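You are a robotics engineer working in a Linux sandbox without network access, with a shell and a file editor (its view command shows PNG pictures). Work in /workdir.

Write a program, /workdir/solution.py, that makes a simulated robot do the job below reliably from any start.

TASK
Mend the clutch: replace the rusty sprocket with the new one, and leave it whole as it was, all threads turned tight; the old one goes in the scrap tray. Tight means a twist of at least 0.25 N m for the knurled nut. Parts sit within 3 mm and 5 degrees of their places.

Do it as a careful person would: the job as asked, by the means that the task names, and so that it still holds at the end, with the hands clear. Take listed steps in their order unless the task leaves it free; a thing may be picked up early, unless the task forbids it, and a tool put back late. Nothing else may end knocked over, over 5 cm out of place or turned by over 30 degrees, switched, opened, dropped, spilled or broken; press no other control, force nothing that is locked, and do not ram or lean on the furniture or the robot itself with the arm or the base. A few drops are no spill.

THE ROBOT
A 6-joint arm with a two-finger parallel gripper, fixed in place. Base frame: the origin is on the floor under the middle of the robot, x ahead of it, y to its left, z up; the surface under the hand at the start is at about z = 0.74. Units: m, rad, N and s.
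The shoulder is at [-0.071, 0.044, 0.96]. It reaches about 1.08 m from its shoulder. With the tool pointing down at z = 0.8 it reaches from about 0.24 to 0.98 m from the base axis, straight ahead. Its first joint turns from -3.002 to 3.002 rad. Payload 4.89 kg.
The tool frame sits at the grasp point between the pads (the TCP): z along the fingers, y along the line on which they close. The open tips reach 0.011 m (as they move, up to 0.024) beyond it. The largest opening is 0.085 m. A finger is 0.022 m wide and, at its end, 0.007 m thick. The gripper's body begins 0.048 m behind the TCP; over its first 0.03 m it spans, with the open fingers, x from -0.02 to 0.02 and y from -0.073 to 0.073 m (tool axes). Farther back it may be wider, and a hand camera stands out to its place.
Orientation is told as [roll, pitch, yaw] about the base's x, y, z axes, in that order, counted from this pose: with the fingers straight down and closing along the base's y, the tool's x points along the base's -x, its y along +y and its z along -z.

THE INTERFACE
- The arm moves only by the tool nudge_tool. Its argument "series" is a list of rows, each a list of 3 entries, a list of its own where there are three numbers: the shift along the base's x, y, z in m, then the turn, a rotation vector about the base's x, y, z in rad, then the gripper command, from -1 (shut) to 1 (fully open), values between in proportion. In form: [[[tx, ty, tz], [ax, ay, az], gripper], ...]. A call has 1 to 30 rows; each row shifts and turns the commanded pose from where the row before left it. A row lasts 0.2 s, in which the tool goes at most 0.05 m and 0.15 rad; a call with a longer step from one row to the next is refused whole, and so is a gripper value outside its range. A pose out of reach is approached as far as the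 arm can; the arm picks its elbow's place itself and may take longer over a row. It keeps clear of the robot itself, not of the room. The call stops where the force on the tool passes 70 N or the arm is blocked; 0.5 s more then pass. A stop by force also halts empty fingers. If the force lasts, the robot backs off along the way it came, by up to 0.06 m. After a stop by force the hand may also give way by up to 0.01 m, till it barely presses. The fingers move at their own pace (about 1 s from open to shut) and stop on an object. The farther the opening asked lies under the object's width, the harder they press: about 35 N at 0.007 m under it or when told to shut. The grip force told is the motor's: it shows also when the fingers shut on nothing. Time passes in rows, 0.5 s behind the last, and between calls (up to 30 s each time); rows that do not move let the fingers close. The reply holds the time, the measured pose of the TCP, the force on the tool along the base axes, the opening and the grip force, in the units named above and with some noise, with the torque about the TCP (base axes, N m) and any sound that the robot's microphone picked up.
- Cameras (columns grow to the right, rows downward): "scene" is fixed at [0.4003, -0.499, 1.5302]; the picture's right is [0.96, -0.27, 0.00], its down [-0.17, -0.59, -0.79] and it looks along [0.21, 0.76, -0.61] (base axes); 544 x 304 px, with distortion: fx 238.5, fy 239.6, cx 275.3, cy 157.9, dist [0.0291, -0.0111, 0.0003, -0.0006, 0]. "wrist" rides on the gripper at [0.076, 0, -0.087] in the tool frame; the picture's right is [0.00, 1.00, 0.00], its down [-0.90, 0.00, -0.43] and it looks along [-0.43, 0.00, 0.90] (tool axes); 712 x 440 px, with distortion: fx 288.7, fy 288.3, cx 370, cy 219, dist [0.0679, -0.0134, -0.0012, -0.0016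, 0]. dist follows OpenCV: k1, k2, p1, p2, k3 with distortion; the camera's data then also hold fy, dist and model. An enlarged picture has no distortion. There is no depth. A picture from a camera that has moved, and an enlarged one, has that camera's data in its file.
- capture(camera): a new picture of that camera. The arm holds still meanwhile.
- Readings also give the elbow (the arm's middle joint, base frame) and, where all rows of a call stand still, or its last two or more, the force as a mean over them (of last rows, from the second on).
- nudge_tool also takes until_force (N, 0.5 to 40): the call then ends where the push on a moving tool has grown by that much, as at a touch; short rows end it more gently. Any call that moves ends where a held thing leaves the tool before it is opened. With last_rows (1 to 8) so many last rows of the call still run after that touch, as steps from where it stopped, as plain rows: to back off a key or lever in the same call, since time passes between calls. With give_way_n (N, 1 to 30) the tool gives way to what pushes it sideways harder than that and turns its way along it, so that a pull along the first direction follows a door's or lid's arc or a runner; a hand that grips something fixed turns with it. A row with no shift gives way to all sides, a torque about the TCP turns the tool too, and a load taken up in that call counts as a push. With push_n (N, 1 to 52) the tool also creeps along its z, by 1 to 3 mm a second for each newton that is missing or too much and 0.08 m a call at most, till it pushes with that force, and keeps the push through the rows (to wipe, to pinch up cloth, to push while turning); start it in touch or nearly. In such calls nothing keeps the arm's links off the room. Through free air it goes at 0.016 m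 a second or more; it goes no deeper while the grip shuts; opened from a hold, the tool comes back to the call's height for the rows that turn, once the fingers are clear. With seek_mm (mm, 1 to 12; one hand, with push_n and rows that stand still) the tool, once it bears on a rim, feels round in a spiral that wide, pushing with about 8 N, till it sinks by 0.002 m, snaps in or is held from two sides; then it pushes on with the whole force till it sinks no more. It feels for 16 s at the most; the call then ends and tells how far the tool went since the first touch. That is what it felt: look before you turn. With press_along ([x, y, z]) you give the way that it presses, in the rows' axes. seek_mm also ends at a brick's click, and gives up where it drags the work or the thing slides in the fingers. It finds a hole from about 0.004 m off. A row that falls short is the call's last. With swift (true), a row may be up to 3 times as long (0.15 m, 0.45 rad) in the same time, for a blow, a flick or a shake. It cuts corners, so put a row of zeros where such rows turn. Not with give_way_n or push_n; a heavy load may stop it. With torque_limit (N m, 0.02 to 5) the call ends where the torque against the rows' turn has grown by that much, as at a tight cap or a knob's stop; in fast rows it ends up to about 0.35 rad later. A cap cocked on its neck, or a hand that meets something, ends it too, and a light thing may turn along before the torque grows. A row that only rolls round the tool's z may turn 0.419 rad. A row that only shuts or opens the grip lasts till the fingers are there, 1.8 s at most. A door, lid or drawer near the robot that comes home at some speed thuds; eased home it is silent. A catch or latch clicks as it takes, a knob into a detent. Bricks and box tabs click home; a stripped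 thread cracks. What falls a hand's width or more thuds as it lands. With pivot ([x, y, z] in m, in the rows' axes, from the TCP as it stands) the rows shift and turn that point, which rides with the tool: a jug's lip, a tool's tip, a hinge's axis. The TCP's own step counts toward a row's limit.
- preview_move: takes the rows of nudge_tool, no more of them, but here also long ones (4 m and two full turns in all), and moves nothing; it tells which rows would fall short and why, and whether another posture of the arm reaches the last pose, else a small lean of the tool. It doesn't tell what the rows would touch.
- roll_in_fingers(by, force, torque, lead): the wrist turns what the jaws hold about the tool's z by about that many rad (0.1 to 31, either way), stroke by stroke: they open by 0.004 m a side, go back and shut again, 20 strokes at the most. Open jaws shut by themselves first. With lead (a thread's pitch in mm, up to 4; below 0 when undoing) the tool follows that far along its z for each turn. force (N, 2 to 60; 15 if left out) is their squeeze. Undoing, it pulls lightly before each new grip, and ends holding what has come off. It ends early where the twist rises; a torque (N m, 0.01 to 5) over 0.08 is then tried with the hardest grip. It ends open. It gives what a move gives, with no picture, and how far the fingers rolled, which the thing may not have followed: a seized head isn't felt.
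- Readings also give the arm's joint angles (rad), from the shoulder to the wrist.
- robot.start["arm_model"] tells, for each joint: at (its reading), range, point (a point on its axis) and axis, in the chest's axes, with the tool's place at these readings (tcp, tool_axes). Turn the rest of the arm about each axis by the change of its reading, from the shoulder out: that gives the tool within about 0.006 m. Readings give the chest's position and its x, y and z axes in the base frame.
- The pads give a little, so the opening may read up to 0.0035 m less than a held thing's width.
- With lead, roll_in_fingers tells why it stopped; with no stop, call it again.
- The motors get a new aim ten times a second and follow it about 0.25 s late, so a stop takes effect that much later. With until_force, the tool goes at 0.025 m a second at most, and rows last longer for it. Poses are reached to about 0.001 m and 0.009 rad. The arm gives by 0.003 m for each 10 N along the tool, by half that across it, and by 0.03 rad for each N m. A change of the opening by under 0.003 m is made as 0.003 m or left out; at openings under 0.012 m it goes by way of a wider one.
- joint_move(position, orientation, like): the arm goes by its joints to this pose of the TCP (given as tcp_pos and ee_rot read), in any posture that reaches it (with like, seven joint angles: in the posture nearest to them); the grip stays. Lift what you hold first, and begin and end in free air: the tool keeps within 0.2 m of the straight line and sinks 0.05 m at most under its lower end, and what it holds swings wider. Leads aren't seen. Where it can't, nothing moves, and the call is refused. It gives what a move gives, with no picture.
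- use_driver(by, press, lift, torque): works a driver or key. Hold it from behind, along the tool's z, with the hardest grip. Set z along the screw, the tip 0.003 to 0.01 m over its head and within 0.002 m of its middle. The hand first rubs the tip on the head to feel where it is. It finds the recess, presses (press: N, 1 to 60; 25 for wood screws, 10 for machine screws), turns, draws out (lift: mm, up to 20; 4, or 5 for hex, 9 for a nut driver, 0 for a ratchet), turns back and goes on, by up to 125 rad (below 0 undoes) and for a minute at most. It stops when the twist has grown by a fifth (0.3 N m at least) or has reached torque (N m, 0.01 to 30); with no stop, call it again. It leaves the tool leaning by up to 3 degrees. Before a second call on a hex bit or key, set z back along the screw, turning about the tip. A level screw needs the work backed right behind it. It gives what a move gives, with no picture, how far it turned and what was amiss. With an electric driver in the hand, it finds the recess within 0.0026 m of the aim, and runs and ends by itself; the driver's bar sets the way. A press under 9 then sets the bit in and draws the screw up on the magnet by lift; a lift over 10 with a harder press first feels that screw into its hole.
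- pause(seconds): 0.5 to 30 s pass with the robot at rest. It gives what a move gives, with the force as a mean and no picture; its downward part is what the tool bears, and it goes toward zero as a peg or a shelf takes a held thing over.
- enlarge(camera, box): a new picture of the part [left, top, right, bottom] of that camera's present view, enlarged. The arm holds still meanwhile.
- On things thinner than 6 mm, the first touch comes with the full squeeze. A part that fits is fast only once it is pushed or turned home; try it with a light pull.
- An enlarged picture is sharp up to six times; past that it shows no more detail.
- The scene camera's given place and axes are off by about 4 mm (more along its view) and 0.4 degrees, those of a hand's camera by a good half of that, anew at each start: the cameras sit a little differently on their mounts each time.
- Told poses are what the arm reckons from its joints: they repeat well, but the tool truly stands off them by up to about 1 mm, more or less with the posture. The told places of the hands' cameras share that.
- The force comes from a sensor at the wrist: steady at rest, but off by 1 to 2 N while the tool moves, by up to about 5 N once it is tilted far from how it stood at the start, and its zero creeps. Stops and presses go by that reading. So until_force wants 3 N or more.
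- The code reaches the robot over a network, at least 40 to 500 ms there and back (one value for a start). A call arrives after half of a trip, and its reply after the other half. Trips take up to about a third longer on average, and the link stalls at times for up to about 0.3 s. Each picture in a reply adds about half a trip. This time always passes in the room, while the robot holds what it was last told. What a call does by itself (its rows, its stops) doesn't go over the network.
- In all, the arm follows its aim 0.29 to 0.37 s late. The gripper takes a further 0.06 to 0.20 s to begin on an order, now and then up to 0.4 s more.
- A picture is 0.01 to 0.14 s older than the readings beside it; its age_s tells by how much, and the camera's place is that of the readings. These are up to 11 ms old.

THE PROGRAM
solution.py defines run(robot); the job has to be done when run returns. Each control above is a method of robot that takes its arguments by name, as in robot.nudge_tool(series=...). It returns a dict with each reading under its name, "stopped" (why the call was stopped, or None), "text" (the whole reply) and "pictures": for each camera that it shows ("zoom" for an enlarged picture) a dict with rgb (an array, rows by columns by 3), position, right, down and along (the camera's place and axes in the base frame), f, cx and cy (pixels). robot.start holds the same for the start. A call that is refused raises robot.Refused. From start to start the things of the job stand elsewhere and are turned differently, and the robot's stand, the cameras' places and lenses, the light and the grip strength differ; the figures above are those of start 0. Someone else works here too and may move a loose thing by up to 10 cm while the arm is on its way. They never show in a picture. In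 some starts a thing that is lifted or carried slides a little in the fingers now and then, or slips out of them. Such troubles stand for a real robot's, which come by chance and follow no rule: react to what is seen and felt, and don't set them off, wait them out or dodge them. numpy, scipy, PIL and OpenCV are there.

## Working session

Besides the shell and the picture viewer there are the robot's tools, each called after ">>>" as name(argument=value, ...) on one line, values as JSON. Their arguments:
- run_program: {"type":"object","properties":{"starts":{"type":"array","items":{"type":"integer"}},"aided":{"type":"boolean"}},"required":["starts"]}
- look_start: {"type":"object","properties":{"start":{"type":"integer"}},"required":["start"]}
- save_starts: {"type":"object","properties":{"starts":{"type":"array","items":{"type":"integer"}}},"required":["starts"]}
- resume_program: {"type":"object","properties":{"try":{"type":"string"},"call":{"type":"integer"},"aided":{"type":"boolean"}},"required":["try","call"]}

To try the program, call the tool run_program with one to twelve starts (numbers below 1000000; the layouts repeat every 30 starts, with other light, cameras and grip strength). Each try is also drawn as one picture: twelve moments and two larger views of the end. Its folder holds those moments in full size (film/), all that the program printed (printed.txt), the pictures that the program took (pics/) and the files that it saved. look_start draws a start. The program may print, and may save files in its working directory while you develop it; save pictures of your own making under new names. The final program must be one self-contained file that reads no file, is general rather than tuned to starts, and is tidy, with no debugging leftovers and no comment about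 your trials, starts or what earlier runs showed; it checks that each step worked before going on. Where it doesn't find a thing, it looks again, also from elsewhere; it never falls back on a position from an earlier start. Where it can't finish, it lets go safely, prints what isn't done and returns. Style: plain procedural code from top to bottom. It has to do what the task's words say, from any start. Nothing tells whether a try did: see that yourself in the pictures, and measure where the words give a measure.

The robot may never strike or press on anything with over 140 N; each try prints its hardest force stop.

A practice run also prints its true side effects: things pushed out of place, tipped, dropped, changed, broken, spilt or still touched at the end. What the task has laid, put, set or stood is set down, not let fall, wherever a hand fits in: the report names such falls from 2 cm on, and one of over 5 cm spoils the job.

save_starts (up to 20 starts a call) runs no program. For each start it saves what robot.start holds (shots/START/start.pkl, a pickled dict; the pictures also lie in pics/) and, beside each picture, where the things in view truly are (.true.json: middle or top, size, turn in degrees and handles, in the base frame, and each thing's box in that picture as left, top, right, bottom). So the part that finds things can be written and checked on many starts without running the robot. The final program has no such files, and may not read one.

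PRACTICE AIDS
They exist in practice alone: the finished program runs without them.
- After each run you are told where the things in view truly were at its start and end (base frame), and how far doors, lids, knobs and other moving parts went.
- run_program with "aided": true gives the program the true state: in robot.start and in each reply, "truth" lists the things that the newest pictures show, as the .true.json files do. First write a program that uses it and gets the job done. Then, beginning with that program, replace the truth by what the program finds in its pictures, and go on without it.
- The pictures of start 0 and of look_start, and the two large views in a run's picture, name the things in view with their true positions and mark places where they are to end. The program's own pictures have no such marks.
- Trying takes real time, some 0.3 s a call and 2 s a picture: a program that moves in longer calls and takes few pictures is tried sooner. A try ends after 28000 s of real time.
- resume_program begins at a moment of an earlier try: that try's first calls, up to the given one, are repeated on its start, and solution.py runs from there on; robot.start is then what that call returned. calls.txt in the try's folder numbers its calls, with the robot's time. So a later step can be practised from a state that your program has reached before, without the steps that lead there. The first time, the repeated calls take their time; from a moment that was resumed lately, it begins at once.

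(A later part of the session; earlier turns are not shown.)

>>> run_program(starts=[4,5,8,9,10,12,13,14,16,17,18,19], aided=true)

```text
start 4: the program ran to its end; ended at 671 s after 258 calls; force stops 0; side effects: none; picture: runs/027_start4/film.png
truly, at the start (base frame, m): new sprocket middle [0.72, 0.57, 0.764], turned 0.0 degrees; pressure plate middle [0.53, 0.6, 0.794], turned 0.0 degrees; disc spring pack middle [0.53, 0.6, 0.806], turned 0.0 degrees; knurled nut middle [0.53, 0.6, 0.819], turned 0.0 degrees; rusty sprocket middle [0.53, 0.6, 0.785], turned 0.0 degrees; scrap tray top [0.253, 0.548, 0.744], turned -9.0 degrees; scrap tray middle [0.253, 0.548, 0.754], turned -9.0 degrees
truly, at the end (base frame, m): new sprocket middle [0.53, 0.6, 0.785], turned 0.0 degrees; pressure plate middle [0.53, 0.6, 0.795], turned 0.0 degrees; disc spring pack middle [0.53, 0.6, 0.806], turned 0.0 degrees; knurled nut middle [0.53, 0.6, 0.819], turned 140.0 degrees; rusty sprocket middle [0.254, 0.546, 0.748], turned -10.0 degrees; scrap tray top [0.253, 0.548, 0.744], turned -9.0 degrees; scrap tray middle [0.253, 0.548, 0.754], turned -9.0 degrees
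The clutch is mended.

start 5: the program ran to its end; ended at 690 s after 288 calls; force stops 0; side effects: none; picture: runs/027_start5/film.png
truly, at the start (base frame, m): new sprocket middle [0.67, 0.57, 0.764], turned 0.0 degrees; pressure plate middle [0.48, 0.6, 0.794], turned 0.0 degrees; disc spring pack middle [0.48, 0.6, 0.806], turned 0.0 degrees; knurled nut middle [0.48, 0.6, 0.819], turned 0.0 degrees; rusty sprocket middle [0.48, 0.6, 0.785], turned 0.0 degrees; scrap tray top [0.254, 0.519, 0.744], turned 27.0 degrees
truly, at the end (base frame, m): new sprocket middle [0.48, 0.6, 0.785], turned 0.0 degrees; pressure plate middle [0.48, 0.6, 0.795], turned 0.0 degrees; disc spring pack middle [0.48, 0.599, 0.806], turned 0.0 degrees; knurled nut middle [0.48, 0.6, 0.819], turned 72.0 degrees; rusty sprocket middle [0.249, 0.522, 0.748], turned 5.0 degrees; scrap tray top [0.254, 0.519, 0.744], turned 27.0 degrees; scrap tray middle [0.254, 0.519, 0.754], turned 27.0 degrees; leaflet middle [0.567, 0.787, 0.873], turned 7.0 degrees
Trying again: the knurled nut slipped out of the fingers.
Trying again: the pressure plate slipped out of the fingers.
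The clutch is mended.

start 8: the program ran to its end; ended at 701 s after 301 calls; force stops 0; side effects: none; picture: runs/027_start8/film.png
truly, at the start (base frame, m): new sprocket middle [0.62, 0.57, 0.764], turned 0.0 degrees; pressure plate middle [0.43, 0.6, 0.794], turned 0.0 degrees; disc spring pack middle [0.43, 0.6, 0.806], turned 0.0 degrees; knurled nut middle [0.43, 0.6, 0.819], turned 0.0 degrees; rusty sprocket middle [0.43, 0.6, 0.785], turned 0.0 degrees; scrap tray top [0.195, 0.466, 0.744], turned 40.0 degrees; scrap tray middle [0.195, 0.466, 0.754], turned 40.0 degrees
truly, at the end (base frame, m): new sprocket middle [0.43, 0.6, 0.785], turned 0.0 degrees; pressure plate middle [0.43, 0.6, 0.795], turned 0.0 degrees; disc spring pack middle [0.43, 0.6, 0.806], turned -8.0 degrees; knurled nut middle [0.43, 0.6, 0.819], turned 132.0 degrees; rusty sprocket middle [0.187, 0.469, 0.748], turned 5.0 degrees; scrap tray top [0.195, 0.466, 0.744], turned 40.0 degrees; scrap tray middle [0.195, 0.466, 0.754], turned 40.0 degrees
Trying again: the disc spring pack slipped out of the fingers.
Trying again: the disc spring pack slipped out of the fingers.
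The clutch is mended.

start 9: the program ran to its end; ended at 606 s after 267 calls; force stops 0; side effects: none; picture: runs/027_start9/film.png
truly, at the start (base frame, m): new sprocket middle [0.67, 0.57, 0.764], turned 0.0 degrees; pressure plate middle [0.48, 0.6, 0.794], turned 0.0 degrees; disc spring pack middle [0.48, 0.6, 0.806], turned 0.0 degrees; knurled nut middle [0.48, 0.6, 0.819], turned 0.0 degrees; rusty sprocket middle [0.48, 0.6, 0.785], turned 0.0 degrees; scrap tray top [0.213, 0.494, 0.744], turned -26.0 degrees
truly, at the end (base frame, m): new sprocket middle [0.48, 0.6, 0.785], turned 0.0 degrees; pressure plate middle [0.48, 0.6, 0.795], turned 0.0 degrees; disc spring pack middle [0.48, 0.6, 0.806], turned 0.0 degrees; knurled nut middle [0.48, 0.6, 0.819], turned 136.0 degrees; rusty sprocket middle [0.216, 0.492, 0.748], turned -10.0 degrees; scrap tray top [0.213, 0.494, 0.744], turned -26.0 degrees; scrap tray middle [0.213, 0.494, 0.754], turned -26.0 degrees
The clutch is mended.

start 10: the program ran to its end; ended at 585 s after 277 calls; force stops 0; side effects: none; picture: runs/027_start10/film.png
truly, at the start (base frame, m): new sprocket middle [0.77, 0.57, 0.764], turned 0.0 degrees; knurled nut middle [0.58, 0.6, 0.819], turned 0.0 degrees; scrap tray top [0.36, 0.518, 0.744], turned 8.0 degrees
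truly, at the end (base frame, m): new sprocket middle [0.58, 0.6, 0.785], turned 0.0 degrees; pressure plate middle [0.58, 0.6, 0.795], turned 0.0 degrees; disc spring pack middle [0.58, 0.6, 0.806], turned 0.0 degrees; knurled nut middle [0.58, 0.6, 0.819], turned 143.0 degrees; rusty sprocket middle [0.352, 0.52, 0.748], turned 5.0 degrees; scrap tray top [0.36, 0.518, 0.744], turned 8.0 degrees; scrap tray middle [0.36, 0.518, 0.754], turned 8.0 degrees; leaflet middle [0.7, 0.759, 0.873], turned 0.0 degrees
The clutch is mended.

start 12: the program ran to its end; ended at 639 s after 257 calls; force stops 0; side effects: none; picture: runs/027_start12/film.png
truly, at the start (base frame, m): new sprocket middle [0.67, 0.62, 0.764], turned 0.0 degrees; pressure plate middle [0.48, 0.65, 0.794], turned 0.0 degrees; disc spring pack middle [0.48, 0.65, 0.806], turned 0.0 degrees; knurled nut middle [0.48, 0.65, 0.819], turned 0.0 degrees; rusty sprocket middle [0.48, 0.65, 0.785], turned 0.0 degrees; scrap tray top [0.297, 0.538, 0.744], turned -14.0 degrees; scrap tray middle [0.297, 0.538, 0.754], turned -14.0 degrees
truly, at the end (base frame, m): new sprocket middle [0.48, 0.65, 0.785], turned 0.0 degrees; pressure plate middle [0.48, 0.65, 0.795], turned 0.0 degrees; disc spring pack middle [0.48, 0.65, 0.806], turned 0.0 degrees; knurled nut middle [0.48, 0.65, 0.819], turned 135.0 degrees; rusty sprocket middle [0.295, 0.54, 0.748], turned -10.0 degrees; scrap tray top [0.297, 0.538, 0.744], turned -14.0 degrees; scrap tray middle [0.297, 0.538, 0.754], turned -14.0 degrees
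The clutch is mended.

start 13: the program ran to its end; ended at 617 s after 284 calls; force stops 0; side effects: none; picture: runs/027_start13/film.png
truly, at the start (base frame, m): new sprocket middle [0.57, -0.67, 0.764], turned -90.0 degrees; pressure plate middle [0.6, -0.48, 0.794], turned -90.0 degrees; disc spring pack middle [0.6, -0.48, 0.806], turned -90.0 degrees; knurled nut middle [0.6, -0.48, 0.819], turned -90.0 degrees; rusty sprocket middle [0.6, -0.48, 0.785], turned -90.0 degrees; scrap tray top [0.521, -0.316, 0.744], turned -65.0 degrees; scrap tray middle [0.521, -0.316, 0.754], turned -65.0 degrees
truly, at the end (base frame, m): new sprocket middle [0.6, -0.48, 0.785], turned -90.0 degrees; pressure plate middle [0.6, -0.48, 0.795], turned -90.0 degrees; disc spring pack middle [0.6, -0.48, 0.806], turned -93.0 degrees; knurled nut middle [0.6, -0.48, 0.819], turned 46.0 degrees; rusty sprocket middle [0.525, -0.315, 0.748], turned -100.0 degrees; scrap tray top [0.521, -0.316, 0.744], turned -65.0 degrees; scrap tray middle [0.521, -0.316, 0.754], turned -65.0 degrees; leaflet middle [0.79, -0.537, 0.873], turned -85.0 degrees
Trying again: the disc spring pack is no longer where it was.
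The clutch is mended.

start 14: the program ran to its end; ended at 604 s after 272 calls; force stops 0; side effects: none; picture: runs/027_start14/film.png
truly, at the start (base frame, m): new sprocket middle [0.67, 0.57, 0.764], turned 0.0 degrees; pressure plate middle [0.48, 0.6, 0.794], turned 0.0 degrees; disc spring pack middle [0.48, 0.6, 0.806], turned 0.0 degrees; knurled nut middle [0.48, 0.6, 0.819], turned 0.0 degrees; rusty sprocket middle [0.48, 0.6, 0.785], turned 0.0 degrees; scrap tray top [0.29, 0.562, 0.744], turned -1.0 degrees; scrap tray middle [0.29, 0.562, 0.754], turned -1.0 degrees; leaflet middle [0.362, 0.798, 0.873], turned -7.0 degrees
truly, at the end (base frame, m): new sprocket middle [0.48, 0.6, 0.785], turned 0.0 degrees; pressure plate middle [0.48, 0.6, 0.795], turned 0.0 degrees; disc spring pack middle [0.481, 0.6, 0.806], turned 0.0 degrees; knurled nut middle [0.48, 0.6, 0.819], turned 135.0 degrees; rusty sprocket middle [0.292, 0.565, 0.748], turned 5.0 degrees; scrap tray top [0.29, 0.562, 0.744], turned -1.0 degrees; scrap tray middle [0.29, 0.562, 0.754], turned -1.0 degrees; leaflet middle [0.362, 0.798, 0.873], turned -7.0 degrees
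The clutch is mended.

start 16: the program ran to its end; ended at 635 s after 254 calls; force stops 0; side effects: none; picture: runs/027_start16/film.png
truly, at the start (base frame, m): new sprocket middle [0.72, 0.62, 0.764], turned 0.0 degrees; pressure plate middle [0.53, 0.65, 0.794], turned 0.0 degrees; disc spring pack middle [0.53, 0.65, 0.806], turned 0.0 degrees; knurled nut middle [0.53, 0.65, 0.819], turned 0.0 degrees; rusty sprocket middle [0.53, 0.65, 0.785], turned 0.0 degrees; scrap tray top [0.378, 0.538, 0.744], turned 4.0 degrees; scrap tray middle [0.378, 0.538, 0.754], turned 4.0 degrees
truly, at the end (base frame, m): new sprocket middle [0.53, 0.65, 0.785], turned 0.0 degrees; pressure plate middle [0.53, 0.65, 0.795], turned 0.0 degrees; disc spring pack middle [0.53, 0.65, 0.806], turned 0.0 degrees; knurled nut middle [0.53, 0.65, 0.819], turned 135.0 degrees; rusty sprocket middle [0.374, 0.543, 0.748], turned -10.0 degrees; scrap tray top [0.378, 0.538, 0.744], turned 4.0 degrees; scrap tray middle [0.378, 0.538, 0.754], turned 4.0 degrees
The clutch is mended.

start 17: the program ran to its end; ended at 666 s after 335 calls; force stops 0; side effects: none; picture: runs/027_start17/film.png
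truly, at the start (base frame, m): new sprocket middle [0.57, 0.67, 0.764], turned 0.0 degrees; pressure plate middle [0.38, 0.7, 0.794], turned 0.0 degrees; disc spring pack middle [0.38, 0.7, 0.806], turned 0.0 degrees; knurled nut middle [0.38, 0.7, 0.819], turned 0.0 degrees; rusty sprocket middle [0.38, 0.7, 0.785], turned 0.0 degrees; scrap tray top [0.215, 0.674, 0.744], turned -25.0 degrees
truly, at the end (base frame, m): new sprocket middle [0.38, 0.7, 0.785], turned 0.0 degrees; pressure plate middle [0.38, 0.7, 0.795], turned 0.0 degrees; disc spring pack middle [0.38, 0.7, 0.806], turned 0.0 degrees; knurled nut middle [0.38, 0.7, 0.819], turned 127.0 degrees; rusty sprocket middle [0.221, 0.673, 0.748], turned -10.0 degrees; scrap tray top [0.215, 0.674, 0.744], turned -25.0 degrees; scrap tray middle [0.215, 0.674, 0.754], turned -25.0 degrees; leaflet middle [0.321, 0.96, 0.873], turned 16.0 degrees
Trying again: the pressure plate slipped out of the fingers.
The clutch is mended.

start 18: the program ran to its end; ended at 575 s after 257 calls; force stops 0; side effects: none; picture: runs/027_start18/film.png
truly, at the start (base frame, m): new sprocket middle [0.67, 0.57, 0.764], turned 0.0 degrees; pressure plate middle [0.48, 0.6, 0.794], turned 0.0 degrees; disc spring pack middle [0.48, 0.6, 0.806], turned 0.0 degrees; knurled nut middle [0.48, 0.6, 0.819], turned 0.0 degrees; rusty sprocket middle [0.48, 0.6, 0.785], turned 0.0 degrees; scrap tray top [0.308, 0.485, 0.744], turned -16.0 degrees; scrap tray middle [0.308, 0.485, 0.754], turned -16.0 degrees
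truly, at the end (base frame, m): new sprocket middle [0.48, 0.6, 0.785], turned 0.0 degrees; pressure plate middle [0.48, 0.6, 0.795], turned 0.0 degrees; disc spring pack middle [0.481, 0.6, 0.806], turned 0.0 degrees; knurled nut middle [0.48, 0.6, 0.819], turned 135.0 degrees; rusty sprocket middle [0.312, 0.484, 0.748], turned -10.0 degrees; scrap tray top [0.308, 0.485, 0.744], turned -16.0 degrees; scrap tray middle [0.308, 0.485, 0.754], turned -16.0 degrees
The clutch is mended.

start 19: the program ran to its end; ended at 665 s after 277 calls; force stops 0; side effects: none; picture: runs/027_start19/film.png
truly, at the start (base frame, m): new sprocket middle [0.57, 0.57, 0.764], turned 0.0 degrees; pressure plate middle [0.38, 0.6, 0.794], turned 0.0 degrees; disc spring pack middle [0.38, 0.6, 0.806], turned 0.0 degrees; knurled nut middle [0.38, 0.6, 0.819], turned 0.0 degrees; rusty sprocket middle [0.38, 0.6, 0.785], turned 0.0 degrees; scrap tray top [0.103, 0.608, 0.744], turned 10.0 degrees; scrap tray middle [0.103, 0.608, 0.754], turned 10.0 degrees; leaflet middle [0.255, 0.829, 0.873], turned -9.0 degrees
truly, at the end (base frame, m): new sprocket middle [0.38, 0.6, 0.785], turned 0.0 degrees; pressure plate middle [0.38, 0.6, 0.795], turned 1.0 degrees; disc spring pack middle [0.381, 0.6, 0.806], turned 0.0 degrees; knurled nut middle [0.38, 0.6, 0.819], turned 132.0 degrees; rusty sprocket middle [0.101, 0.606, 0.748], turned 50.0 degrees; scrap tray top [0.103, 0.608, 0.744], turned 10.0 degrees; scrap tray middle [0.103, 0.608, 0.754], turned 10.0 degrees; leaflet middle [0.255, 0.829, 0.873], turned -9.0 degrees
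The clutch is mended.
```

```bash
cd /workdir && ls && cat build.sh && python3 tsum.py runs/027_start* 2>&1 | head -80
```

```text
__pycache__
build.sh
cal17.npy
cal17b.npy
cal17c.npy
core.py
dev.py
devtail.py
drops.py
exp.py
geo.py
inspect_starts.py
m.png
mont.py
part1.py
part2.py
pics
runs
shots
slips.py
solution.py
start0
t1.py
t10.py
t11.py
t12.py
t13.py
t14.py
t2.py
t3.py
t4.py
t5.py
t6.py
t7.py
t8.py
t9.py
tsum.py
x.py
xlib.py
#!/bin/bash
cd /workdir
if [ "$1" = final ]; then cat part1.py part2.py > solution.py; else cat part1.py part2.py devtail.py $2 > solution.py; fi
cat part1.py part2.py > core.py
python3 -m py_compile solution.py && wc -l solution.py
== runs/027_start10
#16 calibrated [ 578.8  601.   739.4   -0.    -0.  3152.8] [578.7 601.2 820.9] [-77.8  -1.4  87.5] [145.2573  154.57751 151.2071 ]
#111 yaw 5
#123 measure new sp    [767.9 572.9 759.2  -1.8  -0.   -0. ] [1.02] [-2.1  2.9 -0.8] ), 0)
#173 aligned [ 0.6 -0.3  3.6] offset [  0.6  -0.1 -23.4] [-0.002, 0.0, 1.574]
#192 measure disc s held   [ 5.786e+02  6.011e+02  8.377e+02 -5.000e-01 -3.400e+00  1.000e-01] [1.16] [-1.4  2.1 -1.3] ), 0)
quality min 1.02 med 1.21 clutch ['0.79', '0.85', '0.84', '0.86', '0.86']
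== runs/027_start12
#16 calibrated [479.4 650.  739.2  -0.    0.    5.9] [479.4 650.  820.7] [-73.1  -2.6  87. ] [122.26858 143.19124 146.09491]
#112 yaw -10
quality min 1.02 med 1.24 clutch ['0.83', '0.84', '0.81', '0.8', '0.87']
== runs/027_start13
#18 calibrated [ 600.4 -479.9  739.9   -0.    -0.  1568.4] [ 600.3 -479.9  821.4] [-74.4   1.2  85.7] [103.67091  118.47049  118.784836]
#108 yaw -10
#171 aligned [-0.6 -0.1  4.3] offset [  0.1   0.  -23.2] [0.0, 0.004, -0.002]
quality min 0.98 med 1.21 clutch ['0.75', '0.81', '0.86', '0.84', '0.87']
== runs/027_start14
#16 calibrated [480.3 600.1 740.1   0.   -0.    0.8] [480.2 600.1 821.6] [-77.9   3.5  88.4] [109.29945  123.623795 124.78818 ]
#112 yaw 5
#215 aligned [ 0.1 -0.5  3.9] offset [ -0.1   0.1 -23.5] [0.004, 0.003, 1.573]
quality min 1.00 med 1.21 clutch ['0.82', '0.83', '0.81', '0.82', '0.84']
== runs/027_start16
#16 calibrated [530.2 650.1 739.6   0.   -0.   -0.2] [530.1 650.  821.1] [-75.6   2.4  83.3] [140.6131  152.19612 147.21664]
#105 yaw -10
quality min 1.00 med 1.23 clutch ['0.82', '0.84', '0.84', '0.86', '0.86']
== runs/027_start17
#20 calibrated [380.1 700.1 739.9  -0.   -0.   -4.2] [380.1 700.2 821.4] [-75.    0.5  84.4] [114.63712  123.844345 116.96455 ]
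#112 yaw -10
#166    nudge [293.6 547.9 814.3] [-0.007, 0.002, 1.573] F [-0.3, -0.3, 0.3] T [0.05, -0.06, -0.01] 0.0167 row 13: the held thing left the tool; the c
#197 slide False [-0.   0.8 24.2]
#213 slide False [ 0.2  0.3 18.7]
#223 aligned [-0.4  0.8  4.1] offset [  0.7  -0.1 -24.3] [0.005, 0.0, 1.665]
quality min 1.00 med 1.20 clutch ['0.8', '0.83', '0.83', '0.86', '0.86']
== runs/027_start18
#16 calibrated [ 479.4  599.3  738.9   -0.     0.  3137.1] [479.6 599.3 820.4] [-78.6   4.1  87.5] [124.2903  132.00546 125.02905]
#105 yaw -10
#108 yaw -10
#201 measure knurle held   [479.3 599.4 836.6   6.4   4.7 131. ] [1.28] [-0.7 -1.7 -0.4] ), 1)
quality min 1.02 med 1.24 clutch ['0.78', '0.83', '0.76', '0.77', '0.79']
== runs/027_start19
#17 calibrated [380.4 600.  740.    0.   -0.   -1.4] [380.3 599.8 821.5] [-75.4   1.3  87.3] [126.75523 142.17352 141.021  ]
#116 yaw -10
#119 yaw 50
#177 aligned [0.5 0.2 4.2] offset [  0.1   0.1 -23.5] [-0.002, -0.005, 1.585]
quality min 1.02 med 1.22 clutch ['0.8', '0.8', '0.79', '0.78', '0.8']
== runs/027_start4
#16 calibrated [ 530.4  599.5  740.    -0.    -0.  3134.5] [530.4 599.6 821.5] [-75.2   1.1  83.5] [110.67929 126.21905 124.43521]
#105 yaw -10
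#108 yaw -10
#119 measure new sp    [ 7.210e+02  5.682e+02  7.594e+02 -7.500e+00  2.000e+00  1.000e-01] [0.9] [ 1.  -1.7 -0.6] ), 0)
quality min 0.90 med 1.14 clutch ['0.51', '0.67', '0.73', '0.76', '0.74']
== runs/027_start5
#16 calibrated [480.3 599.9 739.7  -0.   -0.   -0.8] [480.2 600.  821.2] [-74.8   3.8  84.3] [105.100655 117.17256  111.29567 ]
#55    nudge [480.3 600.5 862.9] [0.0, -0.003, 3.089] F [0.2, 0.1, -0.1] T [-0.01, 0.02, -0.03] 0.0201 row 5: the held thing left the tool; the comman
#124 yaw 5
#136 measure new sp    [669.3 569.2 758.2  -3.8   2.7  -0. ] [0.98] [-0.7 -0.8 -1.8] ), 0)
#162 aligned [ 0.3 -0.5  4. ] offset [  0.2   0.1 -22.3] [-0.007, 0.003, 1.576]
#177    nudge [477.8 435.3 828.3] [0.002, 0.0, 1.574] F [0.4, 0.1, -0.3] T [-0.03, 0.05, -0.02] 0.0252 row 17: the held thing left the tool; the comma
quality min 0.98 med 1.14 clutch ['0.74', '0.78', '0.84', '0.84', '0.85']
== runs/027_start8
#19 calibrated [429.  600.2 739.7   0.    0.    0.6] [429.1 600.  821.2] [-76.6  -0.7  88.9] [119.57818 133.06638 129.19966]
#76    nudge [429.4 600.5 848.8] [0.004, 0.0, 1.576] F [-0.6, 0.0, 0.7] T [0.01, -0.07, -0.01] 0.024 row 7: the held thing left the tool; the commande
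#119 yaw 5
#198    nudge [483.1 499.2 813.1] [0.003, 0.0, 1.573] F [0.6, -0.3, -0.1] T [0.04, 0.09, -0.02] 0.0012 row 13: the held thing left the tool; the comma
#204 measure disc s    [516.9 500.9 739.8   5.5  -2.2  -0.8] [1.1] [-0.1  1.9 -0.2] ), 0)
quality min 1.03 med 1.19 clutch ['0.8', '0.78', '0.8', '0.83', '0.83']
== runs/027_start9
#16 calibrated [ 479.7  599.6  739.4   -0.     0.  3143.1] [479.7 599.7 820.9] [-73.7  -0.   86.6] [127.98138 139.0654  132.65704]
#109 yaw -10
#112 yaw -10
#151 measure pressu    [ 3.594e+02  5.489e+02  7.387e+02  2.800e+00  2.000e-01 -9.000e-01] [1.25, 0.87] [-0.6 -0.2 -1.8] ), 0)
quality min 0.98 med 1.21 clutch ['0.72', '0.84', '0.87', '0.86', '0.86']
```

```bash
cd /workdir && cat part1.py
```

```text
"""Mend the slip clutch: swap its rusty sprocket for the new one and build it up again.

The nut is unscrewed, and nut, spring pack and pressure plate are laid on the bench. The rusty
sprocket goes in the scrap tray. The new sprocket and the three parts go on the shaft, and the nut
is turned tight. Things are found by colour and then measured by fitting their rims to the edges
in an enlarged picture. Each part is looked at again after each move, and moved again if need be.

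Units are m, rad and N, except in the table of parts, which is in mm. A pose is
[x, y, z, lean about x, lean about y, spin] of the middle of a thing's underside.
"""
from types import SimpleNamespace

import cv2
import numpy as np
from scipy import ndimage
from scipy.spatial.transform import Rotation

MM = 0.001
UP = np.array([0.0, 0.0, 1.0])

# The clutch and the tray. Heights count from the bench.
NOMINAL_BENCH = 0.74
BASE_SIZE, BASE_TOP = (0.110, 0.071), 0.0118
BOLT_PLACE, BOLT_RADIUS = (0.044, 0.025), 0.00495
SHAFT_RADIUS, SHAFT_FLAT, SHAFT_TOP = 0.01048, 0.00804, 0.0815
PITCH, THREAD_LENGTH = 0.0015, 0.0045
TRAY_SIZE, TRAY_FLOOR, TRAY_RIM = (0.130, 0.100), 0.004, 0.028
LEAFLET_FOOT, LEAFLET_SLOPE = 0.05, 1.38
TIGHTENING_TORQUE = 0.45

# A tint is a colour's log ratio to the bench's: brightness, red over green, blue over green.
BASE_TINT = (-0.33, -0.15, 0.29)

# seat: height of the underside on the clutch. outer, inner: profiles, as (height, radius).
# marks: further circles. face: radii of the top face. period: the spin after which it looks alike.
# clarity: the share of its rims that a picture shows as edges.
NUT = SimpleNamespace(
    name="knurled nut", seat=72, width=42, height=14, face=(13, 19), tint=(-0.94, 0.03, 0.10),
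    outer=[(0, 19.9), (0.75, 20.6), (13.25, 20.6), (14, 19.9)],
    inner=[(0, 12.1), (1, 11.35), (13, 11.35), (14, 12.1)],
    marks=[], knurl=0.38, flats=0, period=np.pi / 15, clarity=0.65)
SPRING = SimpleNamespace(
    name="disc spring pack", seat=60, width=40, height=12, face=(13, 19), tint=(-1.1, -0.21, 0.5),
    outer=[(0, 20), (12, 20)],
    inner=[(1, 11.5), (11, 11.5)],
    marks=[], knurl=0, flats=0, period=0, clarity=0.75)
PLATE = SimpleNamespace(
    name="pressure plate", seat=49, width=46, height=11, face=(13, 21), tint=(-0.26, 0.22, -0.70),
    outer=[(0, 23), (10.2, 23), (11, 22.35)],
    inner=[(0, 12.05), (1, 11.3), (10.1, 11.3), (11, 12.05)],
    marks=[], knurl=0, flats=2.5, period=np.pi, clarity=0.7)
OLD = SimpleNamespace(
    name="rusty sprocket", seat=41, width=54, height=8, face=(15, 21), tint=(-0.60, 0.46, -0.18),
    outer=[(0, 21.5), (7.5, 21.5), (8, 20.95)],
    inner=[(0, 12.2), (1, 11.15), (7.05, 11.15), (8, 12.2)],
    marks=[(8, 13.4)], knurl=0, flats=0, period=0, clarity=0.5)
NEW = SimpleNamespace(**dict(vars(OLD), name="new sprocket", tint=(0.2, 0.09, 0.06), clarity=0.65))
# The pressure plate upside down shows its friction lining. The other parts look alike on both faces.
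LINING = SimpleNamespace(**dict(vars(PLATE), tint=(-0.30, 0.28, -0.19), outer=[(0, 22.35), (0.8, 23), (11, 23)]))

PART_SPREAD = np.array([0.01, 0.01, 0.01, 0.1, 0.1, 0.1])

# How far the finger tips reach beyond the TCP, by opening.
OPENINGS, TIP_REACHES = (0.024, 0.040, 0.046, 0.054, 0.060, 0.085), (0.024, 0.0227, 0.0216, 0.020, 0.0188, 0.011)
FULL_OPENING = 0.085
FINGER_WIDTH, FINGER_ROOM = 0.022, 0.013
TIP_MARGIN = 0.0015
TRAVEL_HEIGHT, SURVEY_HEIGHT = 0.122, 0.31
STROKE = 4.4
STEEP = 0.6

# Places from which to look over the bench: ahead of the clutch and to its left.
LOOKOUTS = ((-0.13, 0.0), (-0.12, 0.2), (-0.12, -0.2), (-0.02, 0.0), (-0.24, 0.0),
            (-0.25, 0.3), (-0.02, 0.35), (-0.06, 0.1), (-0.02, -0.35), (-0.25, -0.3))


class Setback(Exception):
    """A step went wrong and may be tried again."""


class GiveUp(Exception):
    """The job can't be finished."""


# ---------------------------------------------------------------- geometry

def wrap(angle, period=2 * np.pi):
    return (angle + period / 2) % period - period / 2


def heading(angle):
    return np.array([np.cos(angle), np.sin(angle), 0.0])


def about_z(angle):
    return Rotation.from_rotvec(angle * UP).as_matrix()


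def axes_of(pose):
    return Rotation.from_rotvec([pose[3], pose[4], 0]).as_matrix() @ about_z(pose[5])


def lean_of(pose):
    return np.hypot(pose[3], pose[4])


def middle_of(part, pose):
    return pose[:3] + axes_of(pose)[:, 2] * part.height * MM / 2


def looks_of(part):
    return (PLATE, LINING) if part is PLATE else (part,)


def circle(radius, z, count=72, centre=(0, 0)):
    """Points and tangents of a level loop. The radius may be a function of the angle."""
    def points(angles):
        r = radius(angles) if callable(radius) else radius
        return np.column_stack([centre[0] + r * np.cos(angles), centre[1] + r * np.sin(angles), np.full(count, z)])

    angles = (np.arange(count) + 0.5) * 2 * np.pi / count
    tangents = points(angles + 1e-3) - points(angles - 1e-3)
    return points(angles), tangents / np.linalg.norm(tangents, axis=1, keepdims=True)


def with_flats(radius, flat, angles):
    return np.minimum(radius, flat / np.maximum(np.abs(np.sin(angles)), 1e-6))


def outer_radius(part, z, angles):
    knurl = part.knurl * np.clip(1.3 * np.cos(30 * angles), -1, 1)
    return (np.interp(z / MM, *zip(*part.outer)) + knurl) * MM


def inner_radius(part, z, angles):
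    radius = np.interp(z / MM, *zip(*part.inner))
    return with_flats(radius, radius - part.flats, angles) * MM


def edge_model(loops, solid, height):
    """Rims to be laid on a picture's edges. solid(radius, angle, z) tells where the body hides them."""
    return SimpleNamespace(points=np.vstack([loop[0] for loop in loops]), solid=solid, height=height,
                           tangents=np.vstack([loop[1] for loop in loops]))


def part_model(part):
    def solid(r, angle, z, skin=0.12 * MM):
        across = (r > inner_radius(part, z, angle) + skin) & (r < outer_radius(part, z, angle) - skin)
        low, high = (np.interp(r / MM, [part.inner[i][1], part.outer[i][1]], [part.inner[i][0], part.outer[i][0]])
                     for i in (0, -1))
        return across & (z > low * MM + skin) & (z < high * MM - skin)

    loops = [circle(lambda a, z=z: outer_radius(part, z * MM, a), z * MM, 120) for z, _ in part.outer]
    loops += [circle(lambda a, z=z: inner_radius(part, z * MM, a), z * MM) for z, _ in part.inner]
    loops += [circle(r * MM, z * MM) for z, r in part.marks]
    return edge_model(loops, solid, part.height * MM)


def clutch_model():
    """The whole clutch: its bolt heads, the end of the shaft and the bore of the nut."""
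    def solid(r, angle, z):
        sprocket = (r < 0.028) & (z > 0.038) & (z < 0.050)
        return sprocket | (r < 0.024) & (z < 0.060) | (r > 0.0116) & (r < 0.0215) & (z < 0.0849)

    loops = [circle(BOLT_RADIUS, BASE_TOP, 32, np.multiply(BOLT_PLACE, corner))
             for corner in ((1, 1), (1, -1), (-1, 1), (-1, -1))]
    loops.append(circle(lambda a: with_flats(SHAFT_RADIUS, SHAFT_FLAT, a), SHAFT_TOP, 96))
    loops += [circle(r * MM, (NUT.seat + z) * MM, 36) for z, r in NUT.inner[2:]]
    return edge_model(loops, solid, (NUT.seat + NUT.height) * MM)


# ---------------------------------------------------------------- cameras

def told_view(picture):
    """A picture with its camera. Below the slope `horizon`, only a `gap` between the fingers is clear."""
    axes = Rotation.from_matrix(np.column_stack([picture["right"], picture["down"], picture["along"]]))
    return SimpleNamespace(rgb=np.asarray(picture["rgb"], np.float32), dist=picture.get("dist"),
                           position=np.array(picture["position"], float), axes=axes.as_matrix(),
                           focal=np.array([picture["f"], picture.get("fy", picture["f"])]),
                           centre=np.array([picture["cx"], picture["cy"]]), horizon=np.inf, gap=0.0)


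def moved_view(view, change):
    """The view with its camera shifted and turned a little, in the camera's own axes."""
    return SimpleNamespace(**dict(vars(view), position=view.position + view.axes @ change[:3],
                                  axes=view.axes @ Rotation.from_rotvec(change[3:]).as_matrix()))


def rays(view, points):
    """Where points lie in the camera's view, as slopes to the right and downward."""
    local = (points - view.position) @ view.axes
    return local[..., :2] / np.maximum(local[..., 2:], 1e-3)


def project(view, points):
    slopes = rays(view, points)
    if view.dist is not None:
        k1, k2, p1, p2, k3 = view.dist
        x, y = slopes[..., 0], slopes[..., 1]
        r2 = np.minimum(x * x + y * y, 3.0)
        gain = 1 + r2 * (k1 + r2 * (k2 + r2 * k3))
        slopes = np.stack([x * gain + 2 * p1 * x * y + p2 * (r2 + 2 * x * x),
                           y * gain + 2 * p2 * x * y + p1 * (r2 + 2 * y * y)], -1)
    return view.centre + view.focal * slopes


def pixels_per_mm(view, point):
    return view.focal[0] * MM / max((point - view.position) @ view.axes[:, 2], 0.02)


def in_picture(view, pixels, margin=2):
    size = np.array(view.rgb.shape[1::-1])
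    return np.all((pixels > margin) & (pixels < size - 1 - margin), axis=-1)


def sample(image, pixels):
    flat = pixels.reshape(-1, 2).astype(np.float32)
    padded = np.pad(flat, ((0, -len(flat) % 1000), (0, 0))).reshape(-1, 1000, 2)
    values = cv2.remap(image, padded, None, cv2.INTER_LINEAR, borderMode=cv2.BORDER_REPLICATE)
    return values.reshape(-1, 3)[:len(flat)].reshape(pixels.shape[:-1] + (3,))


# ---------------------------------------------------------------- measuring by edges

def smoothed(view, sigma):
    return cv2.GaussianBlur(16 * np.sqrt(view.rgb + 6), (0, 0), max(sigma, 0.7))


def visible_rims(view, model, pose, shaft):
    """Which rim points the camera sees, with their pixels and their normals in the picture."""
    axes = axes_of(pose)
    sight = (view.position - pose[:3]) @ axes - model.points
    rise = np.where(sight[:, 2] > 0, model.height - model.points[:, 2], model.points[:, 2])
    rise /= np.maximum(np.abs(sight[:, 2]), 0.01)
    path = model.points + np.linspace(0.02, 1, 30)[:, None, None] * sight * rise[:, None]
    x, y, z = np.moveaxis(path, -1, 0)
    seen = ~model.solid(np.hypot(x, y), np.arctan2(y, x), z).any(axis=0)

    points = model.points @ axes.T + pose[:3]
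    if shaft is not None:
        sight = view.position - points
        rise = np.maximum(shaft[2] - points[:, 2], 0) / sight[:, 2]
        path = points + np.linspace(0, 1, 12)[:, None, None] * sight * rise[:, None]
        behind = np.linalg.norm(path[..., :2] - shaft[:2], axis=-1).min(axis=0) < SHAFT_RADIUS
        seen &= ~(behind & (rise > 0))

    pixels = project(view, points)
    along = project(view, points + 0.2 * MM * model.tangents @ axes.T) - pixels
    along /= np.linalg.norm(along, axis=1, keepdims=True) + 1e-9
    seen &= in_picture(view, pixels, 4)
    return np.flatnonzero(seen), pixels[seen], along[seen] @ [[0, 1], [-1, 0]]


def best_guesses(view, model, guesses, span, step, shaft):
    """Shift each guess sideways to where its rims lie on the strongest edges; the best come first."""
    scale = pixels_per_mm(view, guesses[0][:3])
    image = smoothed(view, 0.5 * scale * step / MM)
    ticks = np.arange(-span, span + step / 2, step)
    shifts = np.stack(np.meshgrid(ticks, ticks), -1).reshape(-1, 2)
    scored = []
    for guess in guesses:
        _, pixels, normals = visible_rims(view, model, guess, shaft)
        if len(pixels) < 40:
            continue
        keep = np.linspace(0, len(pixels) - 1, min(len(pixels), 160)).astype(int)
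        top = guess[:3] + model.height * UP / 2
        slope = (project(view, top + MM * np.eye(3)[:2]) - project(view, top)) / MM
        places = pixels[keep] + (shifts @ slope)[:, None]
        across = 0.5 * scale * step / MM * normals[keep]
        contrast = np.linalg.norm(sample(image, places + across) - sample(image, places - across), axis=-1)
        scores = np.sqrt(contrast).mean(axis=1)
        scored.append((scores.max(), guess + np.r_[shifts[scores.argmax()], np.zeros(4)]))
    return [guess for _, guess in sorted(scored, key=lambda pair: -pair[0])]


def match_edges(view, model, pose, reach, shaft):
    """For each visible rim point, the edge that lies across it within reach."""
    scale = pixels_per_mm(view, pose[:3] + model.height * UP)
    image = smoothed(view, 0.1 * scale)
    grain = np.median(np.linalg.norm(np.diff(image[::4], axis=1), axis=-1)) + 0.1
    index, pixels, normals = visible_rims(view, model, pose, shaft)
    reach = max(reach / MM * scale, 1.5)
    steps = 0.5 * np.arange(-int(2 * reach) - 2, int(2 * reach) + 3)
    line = pixels[:, None] + steps[:, None] * normals[:, None]
    aside = 1.3 * (normals @ [[0, 1], [-1, 0]])[:, None]
    profile = sum(sample(image, line + side * aside) for side in (-1, 0, 1)) / 3
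    slope = np.linalg.norm(profile[:, 2:] - profile[:, :-2], axis=-1)
    before, here, after = slope[:, :-2], slope[:, 1:-1], slope[:, 2:]
    steps = steps[2:-2]
    peaks = np.where((here >= before) & (here > after), here * np.exp(-0.5 * (steps / reach) ** 2), 0)
    best = np.arange(len(index)), peaks.argmax(axis=1)
    bend = np.minimum(before[best] - 2 * here[best] + after[best], -1e-6)
    offsets = steps[best[1]] + np.clip(0.25 * (before[best] - after[best]) / bend, -0.25, 0.25)
    weights = np.clip((peaks[best] / grain - 1.5) / 3, 0, 1)
    return SimpleNamespace(view=view, points=model.points[index], edges=pixels + offsets[:, None] * normals,
                           normals=normals, weights=weights, scale=scale, offsets=offsets / scale)


def solve_pose(matches, pose, prior, spread, tolerance):
    """Robust least squares for a pose; with twelve values, also for a correction of the camera's place."""
    def misses(values):
        misses = []
        for match in matches:
            view = moved_view(match.view, values[6:]) if len(values) > 6 else match.view
            pixels = project(view, match.points @ axes_of(values).T + values[:3])
            misses.append(((pixels - match.edges) * match.normals).sum(axis=1) / match.scale * MM)
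        return np.concatenate(misses)

    weights = np.concatenate([match.weights for match in matches]) / (0.25 * MM) ** 2
    for _ in range(4):
        miss = misses(pose)
        slopes = np.column_stack([(misses(pose + 1e-5 * unit) - miss) / 1e-5 for unit in np.eye(len(pose))])
        weighted = slopes.T * weights / (1 + (miss / tolerance) ** 2)
        pose = pose - np.linalg.solve(weighted @ slopes + np.diag(spread ** -2.0),
                                      weighted @ miss + (pose - prior) / spread ** 2)
    return pose


def refine_pose(view, model, guess, spread, shaft, first_reach=0.7 * MM):
    """The pose near a guess that fits the picture best, and the share of the rims that then lie on edges."""
    pose = guess
    for reach in first_reach * np.array([1, 0.7, 0.5, 0.43]):
        match = match_edges(view, model, pose, reach, shaft)
        if len(match.points) < 40:
            return pose, 0.0
        pose = solve_pose([match], pose, guess, spread, reach / 3)
    match = match_edges(view, model, pose, 0.3 * MM, shaft)
    return pose, np.sum(match.weights * np.exp(-(match.offsets / 0.15) ** 2)) / max(len(match.points), 40)


def fit_part(view, part, guesses, span, shaft):
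    """The best pose of a part from any of the guesses, and the quality of that fit: about 1 if true."""
    model = part_model(part)
    fits = [(guesses[0], 0.0)]
    for guess in best_guesses(view, model, guesses, span, 0.7 * MM, shaft)[:3]:
        spins = np.linspace(0, part.period, 4 if part.knurl else 30, endpoint=False) if part.period else [0]
        turned = [guess + np.r_[np.zeros(5), spin] for spin in spins]
        for guess in best_guesses(view, model, turned, 0.9 * MM, 0.3 * MM, shaft)[:1]:
            fits.append(refine_pose(view, model, guess, PART_SPREAD, shaft))
    pose, share = max(fits, key=lambda fit: fit[1])
    return pose, share / part.clarity


def along_sight(view, pose, height, rises):
    """Guesses that put a thing's top at the same spot in the picture, at other heights."""
    sight = view.position - pose[:3] - height * UP
    return [pose + np.r_[sight / sight[2] * rise, 0, 0, 0] for rise in rises]


def tipped_guesses(view, part, guesses, most):
    """Each guess tipped about its middle, by up to so much. Those that would be seen edge-on are left out."""
    tipped = []
    for guess in guesses:
        middle = middle_of(part, guess)
        sight = (view.position - middle) / np.linalg.norm(view.position - middle)
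        for lean in np.arange(most, 0.1, -0.17):
            for direction in np.linspace(0, 2 * np.pi, int(37 * np.sin(lean)), endpoint=False):
                pose = np.r_[np.zeros(3), lean * heading(direction)[:2], guess[5]]
                pose[:3] = middle - middle_of(part, pose)
                if abs(sight @ axes_of(pose)[:, 2]) > 0.3:
                    tipped.append(pose)
    return tipped


def fit_tipped_part(view, part, guesses, span, most, shaft):
    """Like fit_part, for a part that leans on something or stands on its rim."""
    model = part_model(part)
    rough = best_guesses(view, model, tipped_guesses(view, part, guesses, most), span, 1.6 * MM, shaft)[:8]
    near = [refine_pose(view, model, guess, PART_SPREAD, shaft, 2.2 * MM)[0] for guess in rough]
    return fit_part(view, part, near or guesses, 0.7 * MM, shaft)


# ---------------------------------------------------------------- finding by colour

def tint_of(rgb, reference):
    red, green, blue = np.moveaxis(np.log((rgb + 4) / (reference + 4)), -1, 0)
    return np.stack([(red + green + blue) / 3, red - green, blue - green], -1)


def likeness(tint, wanted):
    """From 0 to 1. Shade and gloss change brightness and saturation, so those count less than hue."""
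    wanted = np.array(wanted)
    chroma = np.linalg.norm(tint[..., 1:] - wanted[1:], axis=-1) / (0.10 + 0.35 * np.linalg.norm(wanted[1:]))
    return np.exp(-0.5 * (chroma ** 2 + ((tint[..., 0] - wanted[0]) / 0.4) ** 2))


def plan_view(view, centre, z, half, cell):
    """The picture laid out on a level plane, with the cells that it shows."""
    ticks = np.arange(-half, half + cell / 2, cell)
    x, y = np.meshgrid(centre[0] + ticks, centre[1] + ticks)
    points = np.stack([x, y, np.full_like(x, z)], -1)
    pixels = project(view, points)
    right, down = np.moveaxis(rays(view, points), -1, 0)
    shown = in_picture(view, pixels) & ((down < view.horizon) | (np.abs(right) < view.gap) & (down < 0.6))
    rgb = sample(cv2.GaussianBlur(view.rgb, (0, 0), 0.8), pixels)
    return SimpleNamespace(points=points, rgb=rgb, shown=shown, cell=cell)


def mean_under(values, mask):
    return cv2.filter2D(values.astype(np.float32), -1, (mask / mask.sum()).astype(np.float32),
                        borderType=cv2.BORDER_CONSTANT)


def offsets_within(plan, radius):
    ticks = np.arange(-int(radius / plan.cell), int(radius / plan.cell) + 1) * plan.cell
    return np.meshgrid(ticks, ticks)


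def ring(plan, inner, outer):
    distance = np.hypot(*offsets_within(plan, outer))
    return (distance >= inner) & (distance <= outer)


def summits(plan, scores, least, count, apart):
    """The cells of the highest scores that lie apart from each other."""
    cells = []
    while len(cells) < count and scores.max() > least:
        cells.append(np.unravel_index(scores.argmax(), scores.shape))
        scores = np.where(np.linalg.norm(plan.points - plan.points[cells[-1]], axis=-1) < apart, least, scores)
    return cells


def find_rectangles(plan, mask, size, hole, count):
    """(score, point, turn) of rectangles that the mask fills, but for a round hole, and doesn't spill over."""
    evidence = np.where(mask, 1.0, -1.0) * plan.shown
    x, y = offsets_within(plan, np.hypot(*size) / 2 + 0.02)
    turns = np.radians(np.arange(0, 180, 5))
    scores = []
    for turn in turns:
        beyond = np.maximum(np.abs(x * np.cos(turn) + y * np.sin(turn)) - size[0] / 2,
                            np.abs(y * np.cos(turn) - x * np.sin(turn)) - size[1] / 2)
        inside, border = (beyond <= 0) & (np.hypot(x, y) >= hole), (beyond > 0) & (beyond < 0.016)
        scores.append(mean_under(evidence, inside) - mean_under(evidence, border))
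    best, turn = np.max(scores, axis=0) / 2, turns[np.argmax(scores, axis=0)]
    return [(best[cell], plan.points[cell], turn[cell]) for cell in summits(plan, best, 0.3, count, 0.08)]


def clutch_guesses(view, centre, half):
    """(score, pose, bench colour) of blue plates on a plain ground; drawings on white paper score low."""
    plan = plan_view(view, centre, NOMINAL_BENCH + BASE_TOP, half, 0.004)
    tint = tint_of(plan.rgb, cv2.medianBlur(plan.rgb.astype(np.uint8), 61).astype(np.float32))
    blue = tint[..., 2] - tint[..., 1] > 0.2
    guesses = []
    for score, point, turn in find_rectangles(plan, blue, BASE_SIZE, 0.028, 10):
        distance = np.linalg.norm(plan.points - point, axis=-1)
        inside, around = plan.shown & blue & (distance < 0.06), plan.shown & (distance > 0.07) & (distance < 0.1)
        if inside.any() and around.any():
            ground = np.median(plan.rgb[around], axis=0)
            score *= likeness(tint_of(np.median(plan.rgb[inside], axis=0), ground), BASE_TINT)
            score *= likeness(tint_of(plan.rgb[around], ground), (0, 0, 0)).mean()
            guesses.append((score, np.array([point[0], point[1], NOMINAL_BENCH, 0, 0, turn]), ground))
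    return sorted([guess for guess in guesses if guess[0] > 0.15], key=lambda guess: -guess[0])


def bare_bench(plan, bench_colour):
    """The cells that show nothing but the bench, and the tint of all cells."""
    tint = tint_of(plan.rgb, bench_colour)
    alike = plan.shown & (np.linalg.norm(tint[..., 1:], axis=-1) < 0.07) & (np.abs(tint[..., 0]) < 0.4)
    if alike.any():
        tint = tint_of(plan.rgb, np.median(plan.rgb[alike], axis=0))
    smooth = cv2.GaussianBlur(tint.astype(np.float32), (0, 0), 0.003 / plan.cell)
    bare = (np.linalg.norm(smooth[..., 1:], axis=-1) < 0.07) & (smooth[..., 0] > -0.5) & (smooth[..., 0] < 0.3)
    return bare & plan.shown, tint


def large_things(plan, bare):
    """The cells that show something much larger than the tray: the leaflet, the floor, the furniture."""
    inside = ndimage.distance_transform_edt(~ndimage.binary_opening(bare, np.ones((5, 5)))) * plan.cell > 0.065
    return ndimage.distance_transform_edt(~inside) * plan.cell < 0.065


def part_guesses(view, part, clutch, bench_colour):
    """Poses at which a ring of the part's size and colour seems to lie on the bench, the likeliest first."""
    plan = plan_view(view, clutch, clutch[2] + part.height * MM, 0.55, 0.002)
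    bare, tint = bare_bench(plan, bench_colour)
    alike = np.max([likeness(tint, side.tint) for side in looks_of(part)], axis=0) * plan.shown * ~bare
    scores = mean_under(alike, ring(plan, part.face[0] * MM, part.face[1] * MM))
    scores -= 0.5 * mean_under(alike, ring(plan, 0.032, 0.04))
    if part is NEW:
        bush = mean_under(np.clip(tint[..., 1] - tint[..., 2], 0, 0.6) * plan.shown, ring(plan, 0.009, 0.014))
        scores *= np.clip(bush / 0.3, 0.2, 1)
    scores *= np.where(large_things(plan, bare), 0.25, 1)
    return [np.r_[plan.points[cell][:2], clutch[2], 0, 0, 0] for cell in summits(plan, scores, 0.1, 4, 0.04)]


def face_tint(view, part, pose, bench_colour):
    """The tint of that face of a fitted part which is turned to the camera."""
    top = (view.position - pose[:3]) @ axes_of(pose)[:, 2] > 0
    points = circle(np.mean(part.face) * MM, top * part.height * MM)[0] @ axes_of(pose).T + pose[:3]
    return tint_of(np.median(sample(view.rgb, project(view, points)), axis=0), bench_colour)


def is_believable(part, quality, tint):
    """A clear fit tells the shape. Colour decides on a doubtful one, and between things of one shape."""
    twins = [other for other in (NUT, SPRING, PLATE, LINING, OLD, NEW) if other.width == part.width]
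    nearest = min(twins, key=lambda other: np.linalg.norm(tint[1:] - other.tint[1:]))
    return nearest is part and (quality > 0.8 or (quality > 0.62 and likeness(tint, part.tint) > 0.1))


def tray_in(view, clutch, bench_colour):
    """The pose of the red tray, if the picture shows it."""
    plan = plan_view(view, clutch, clutch[2] + TRAY_RIM / 2, 0.6, 0.003)
    bare, tint = bare_bench(plan, bench_colour)
    for _, point, turn in find_rectangles(plan, tint[..., 1] > 0.65, TRAY_SIZE, 0.03, 3):
        around = plan.shown & (np.abs(np.linalg.norm(plan.points - point, axis=-1) - 0.1) < 0.015)
        if around.any() and bare[around].mean() > 0.2:
            return np.array([point[0], point[1], clutch[2], 0, 0, turn])
    return None
```

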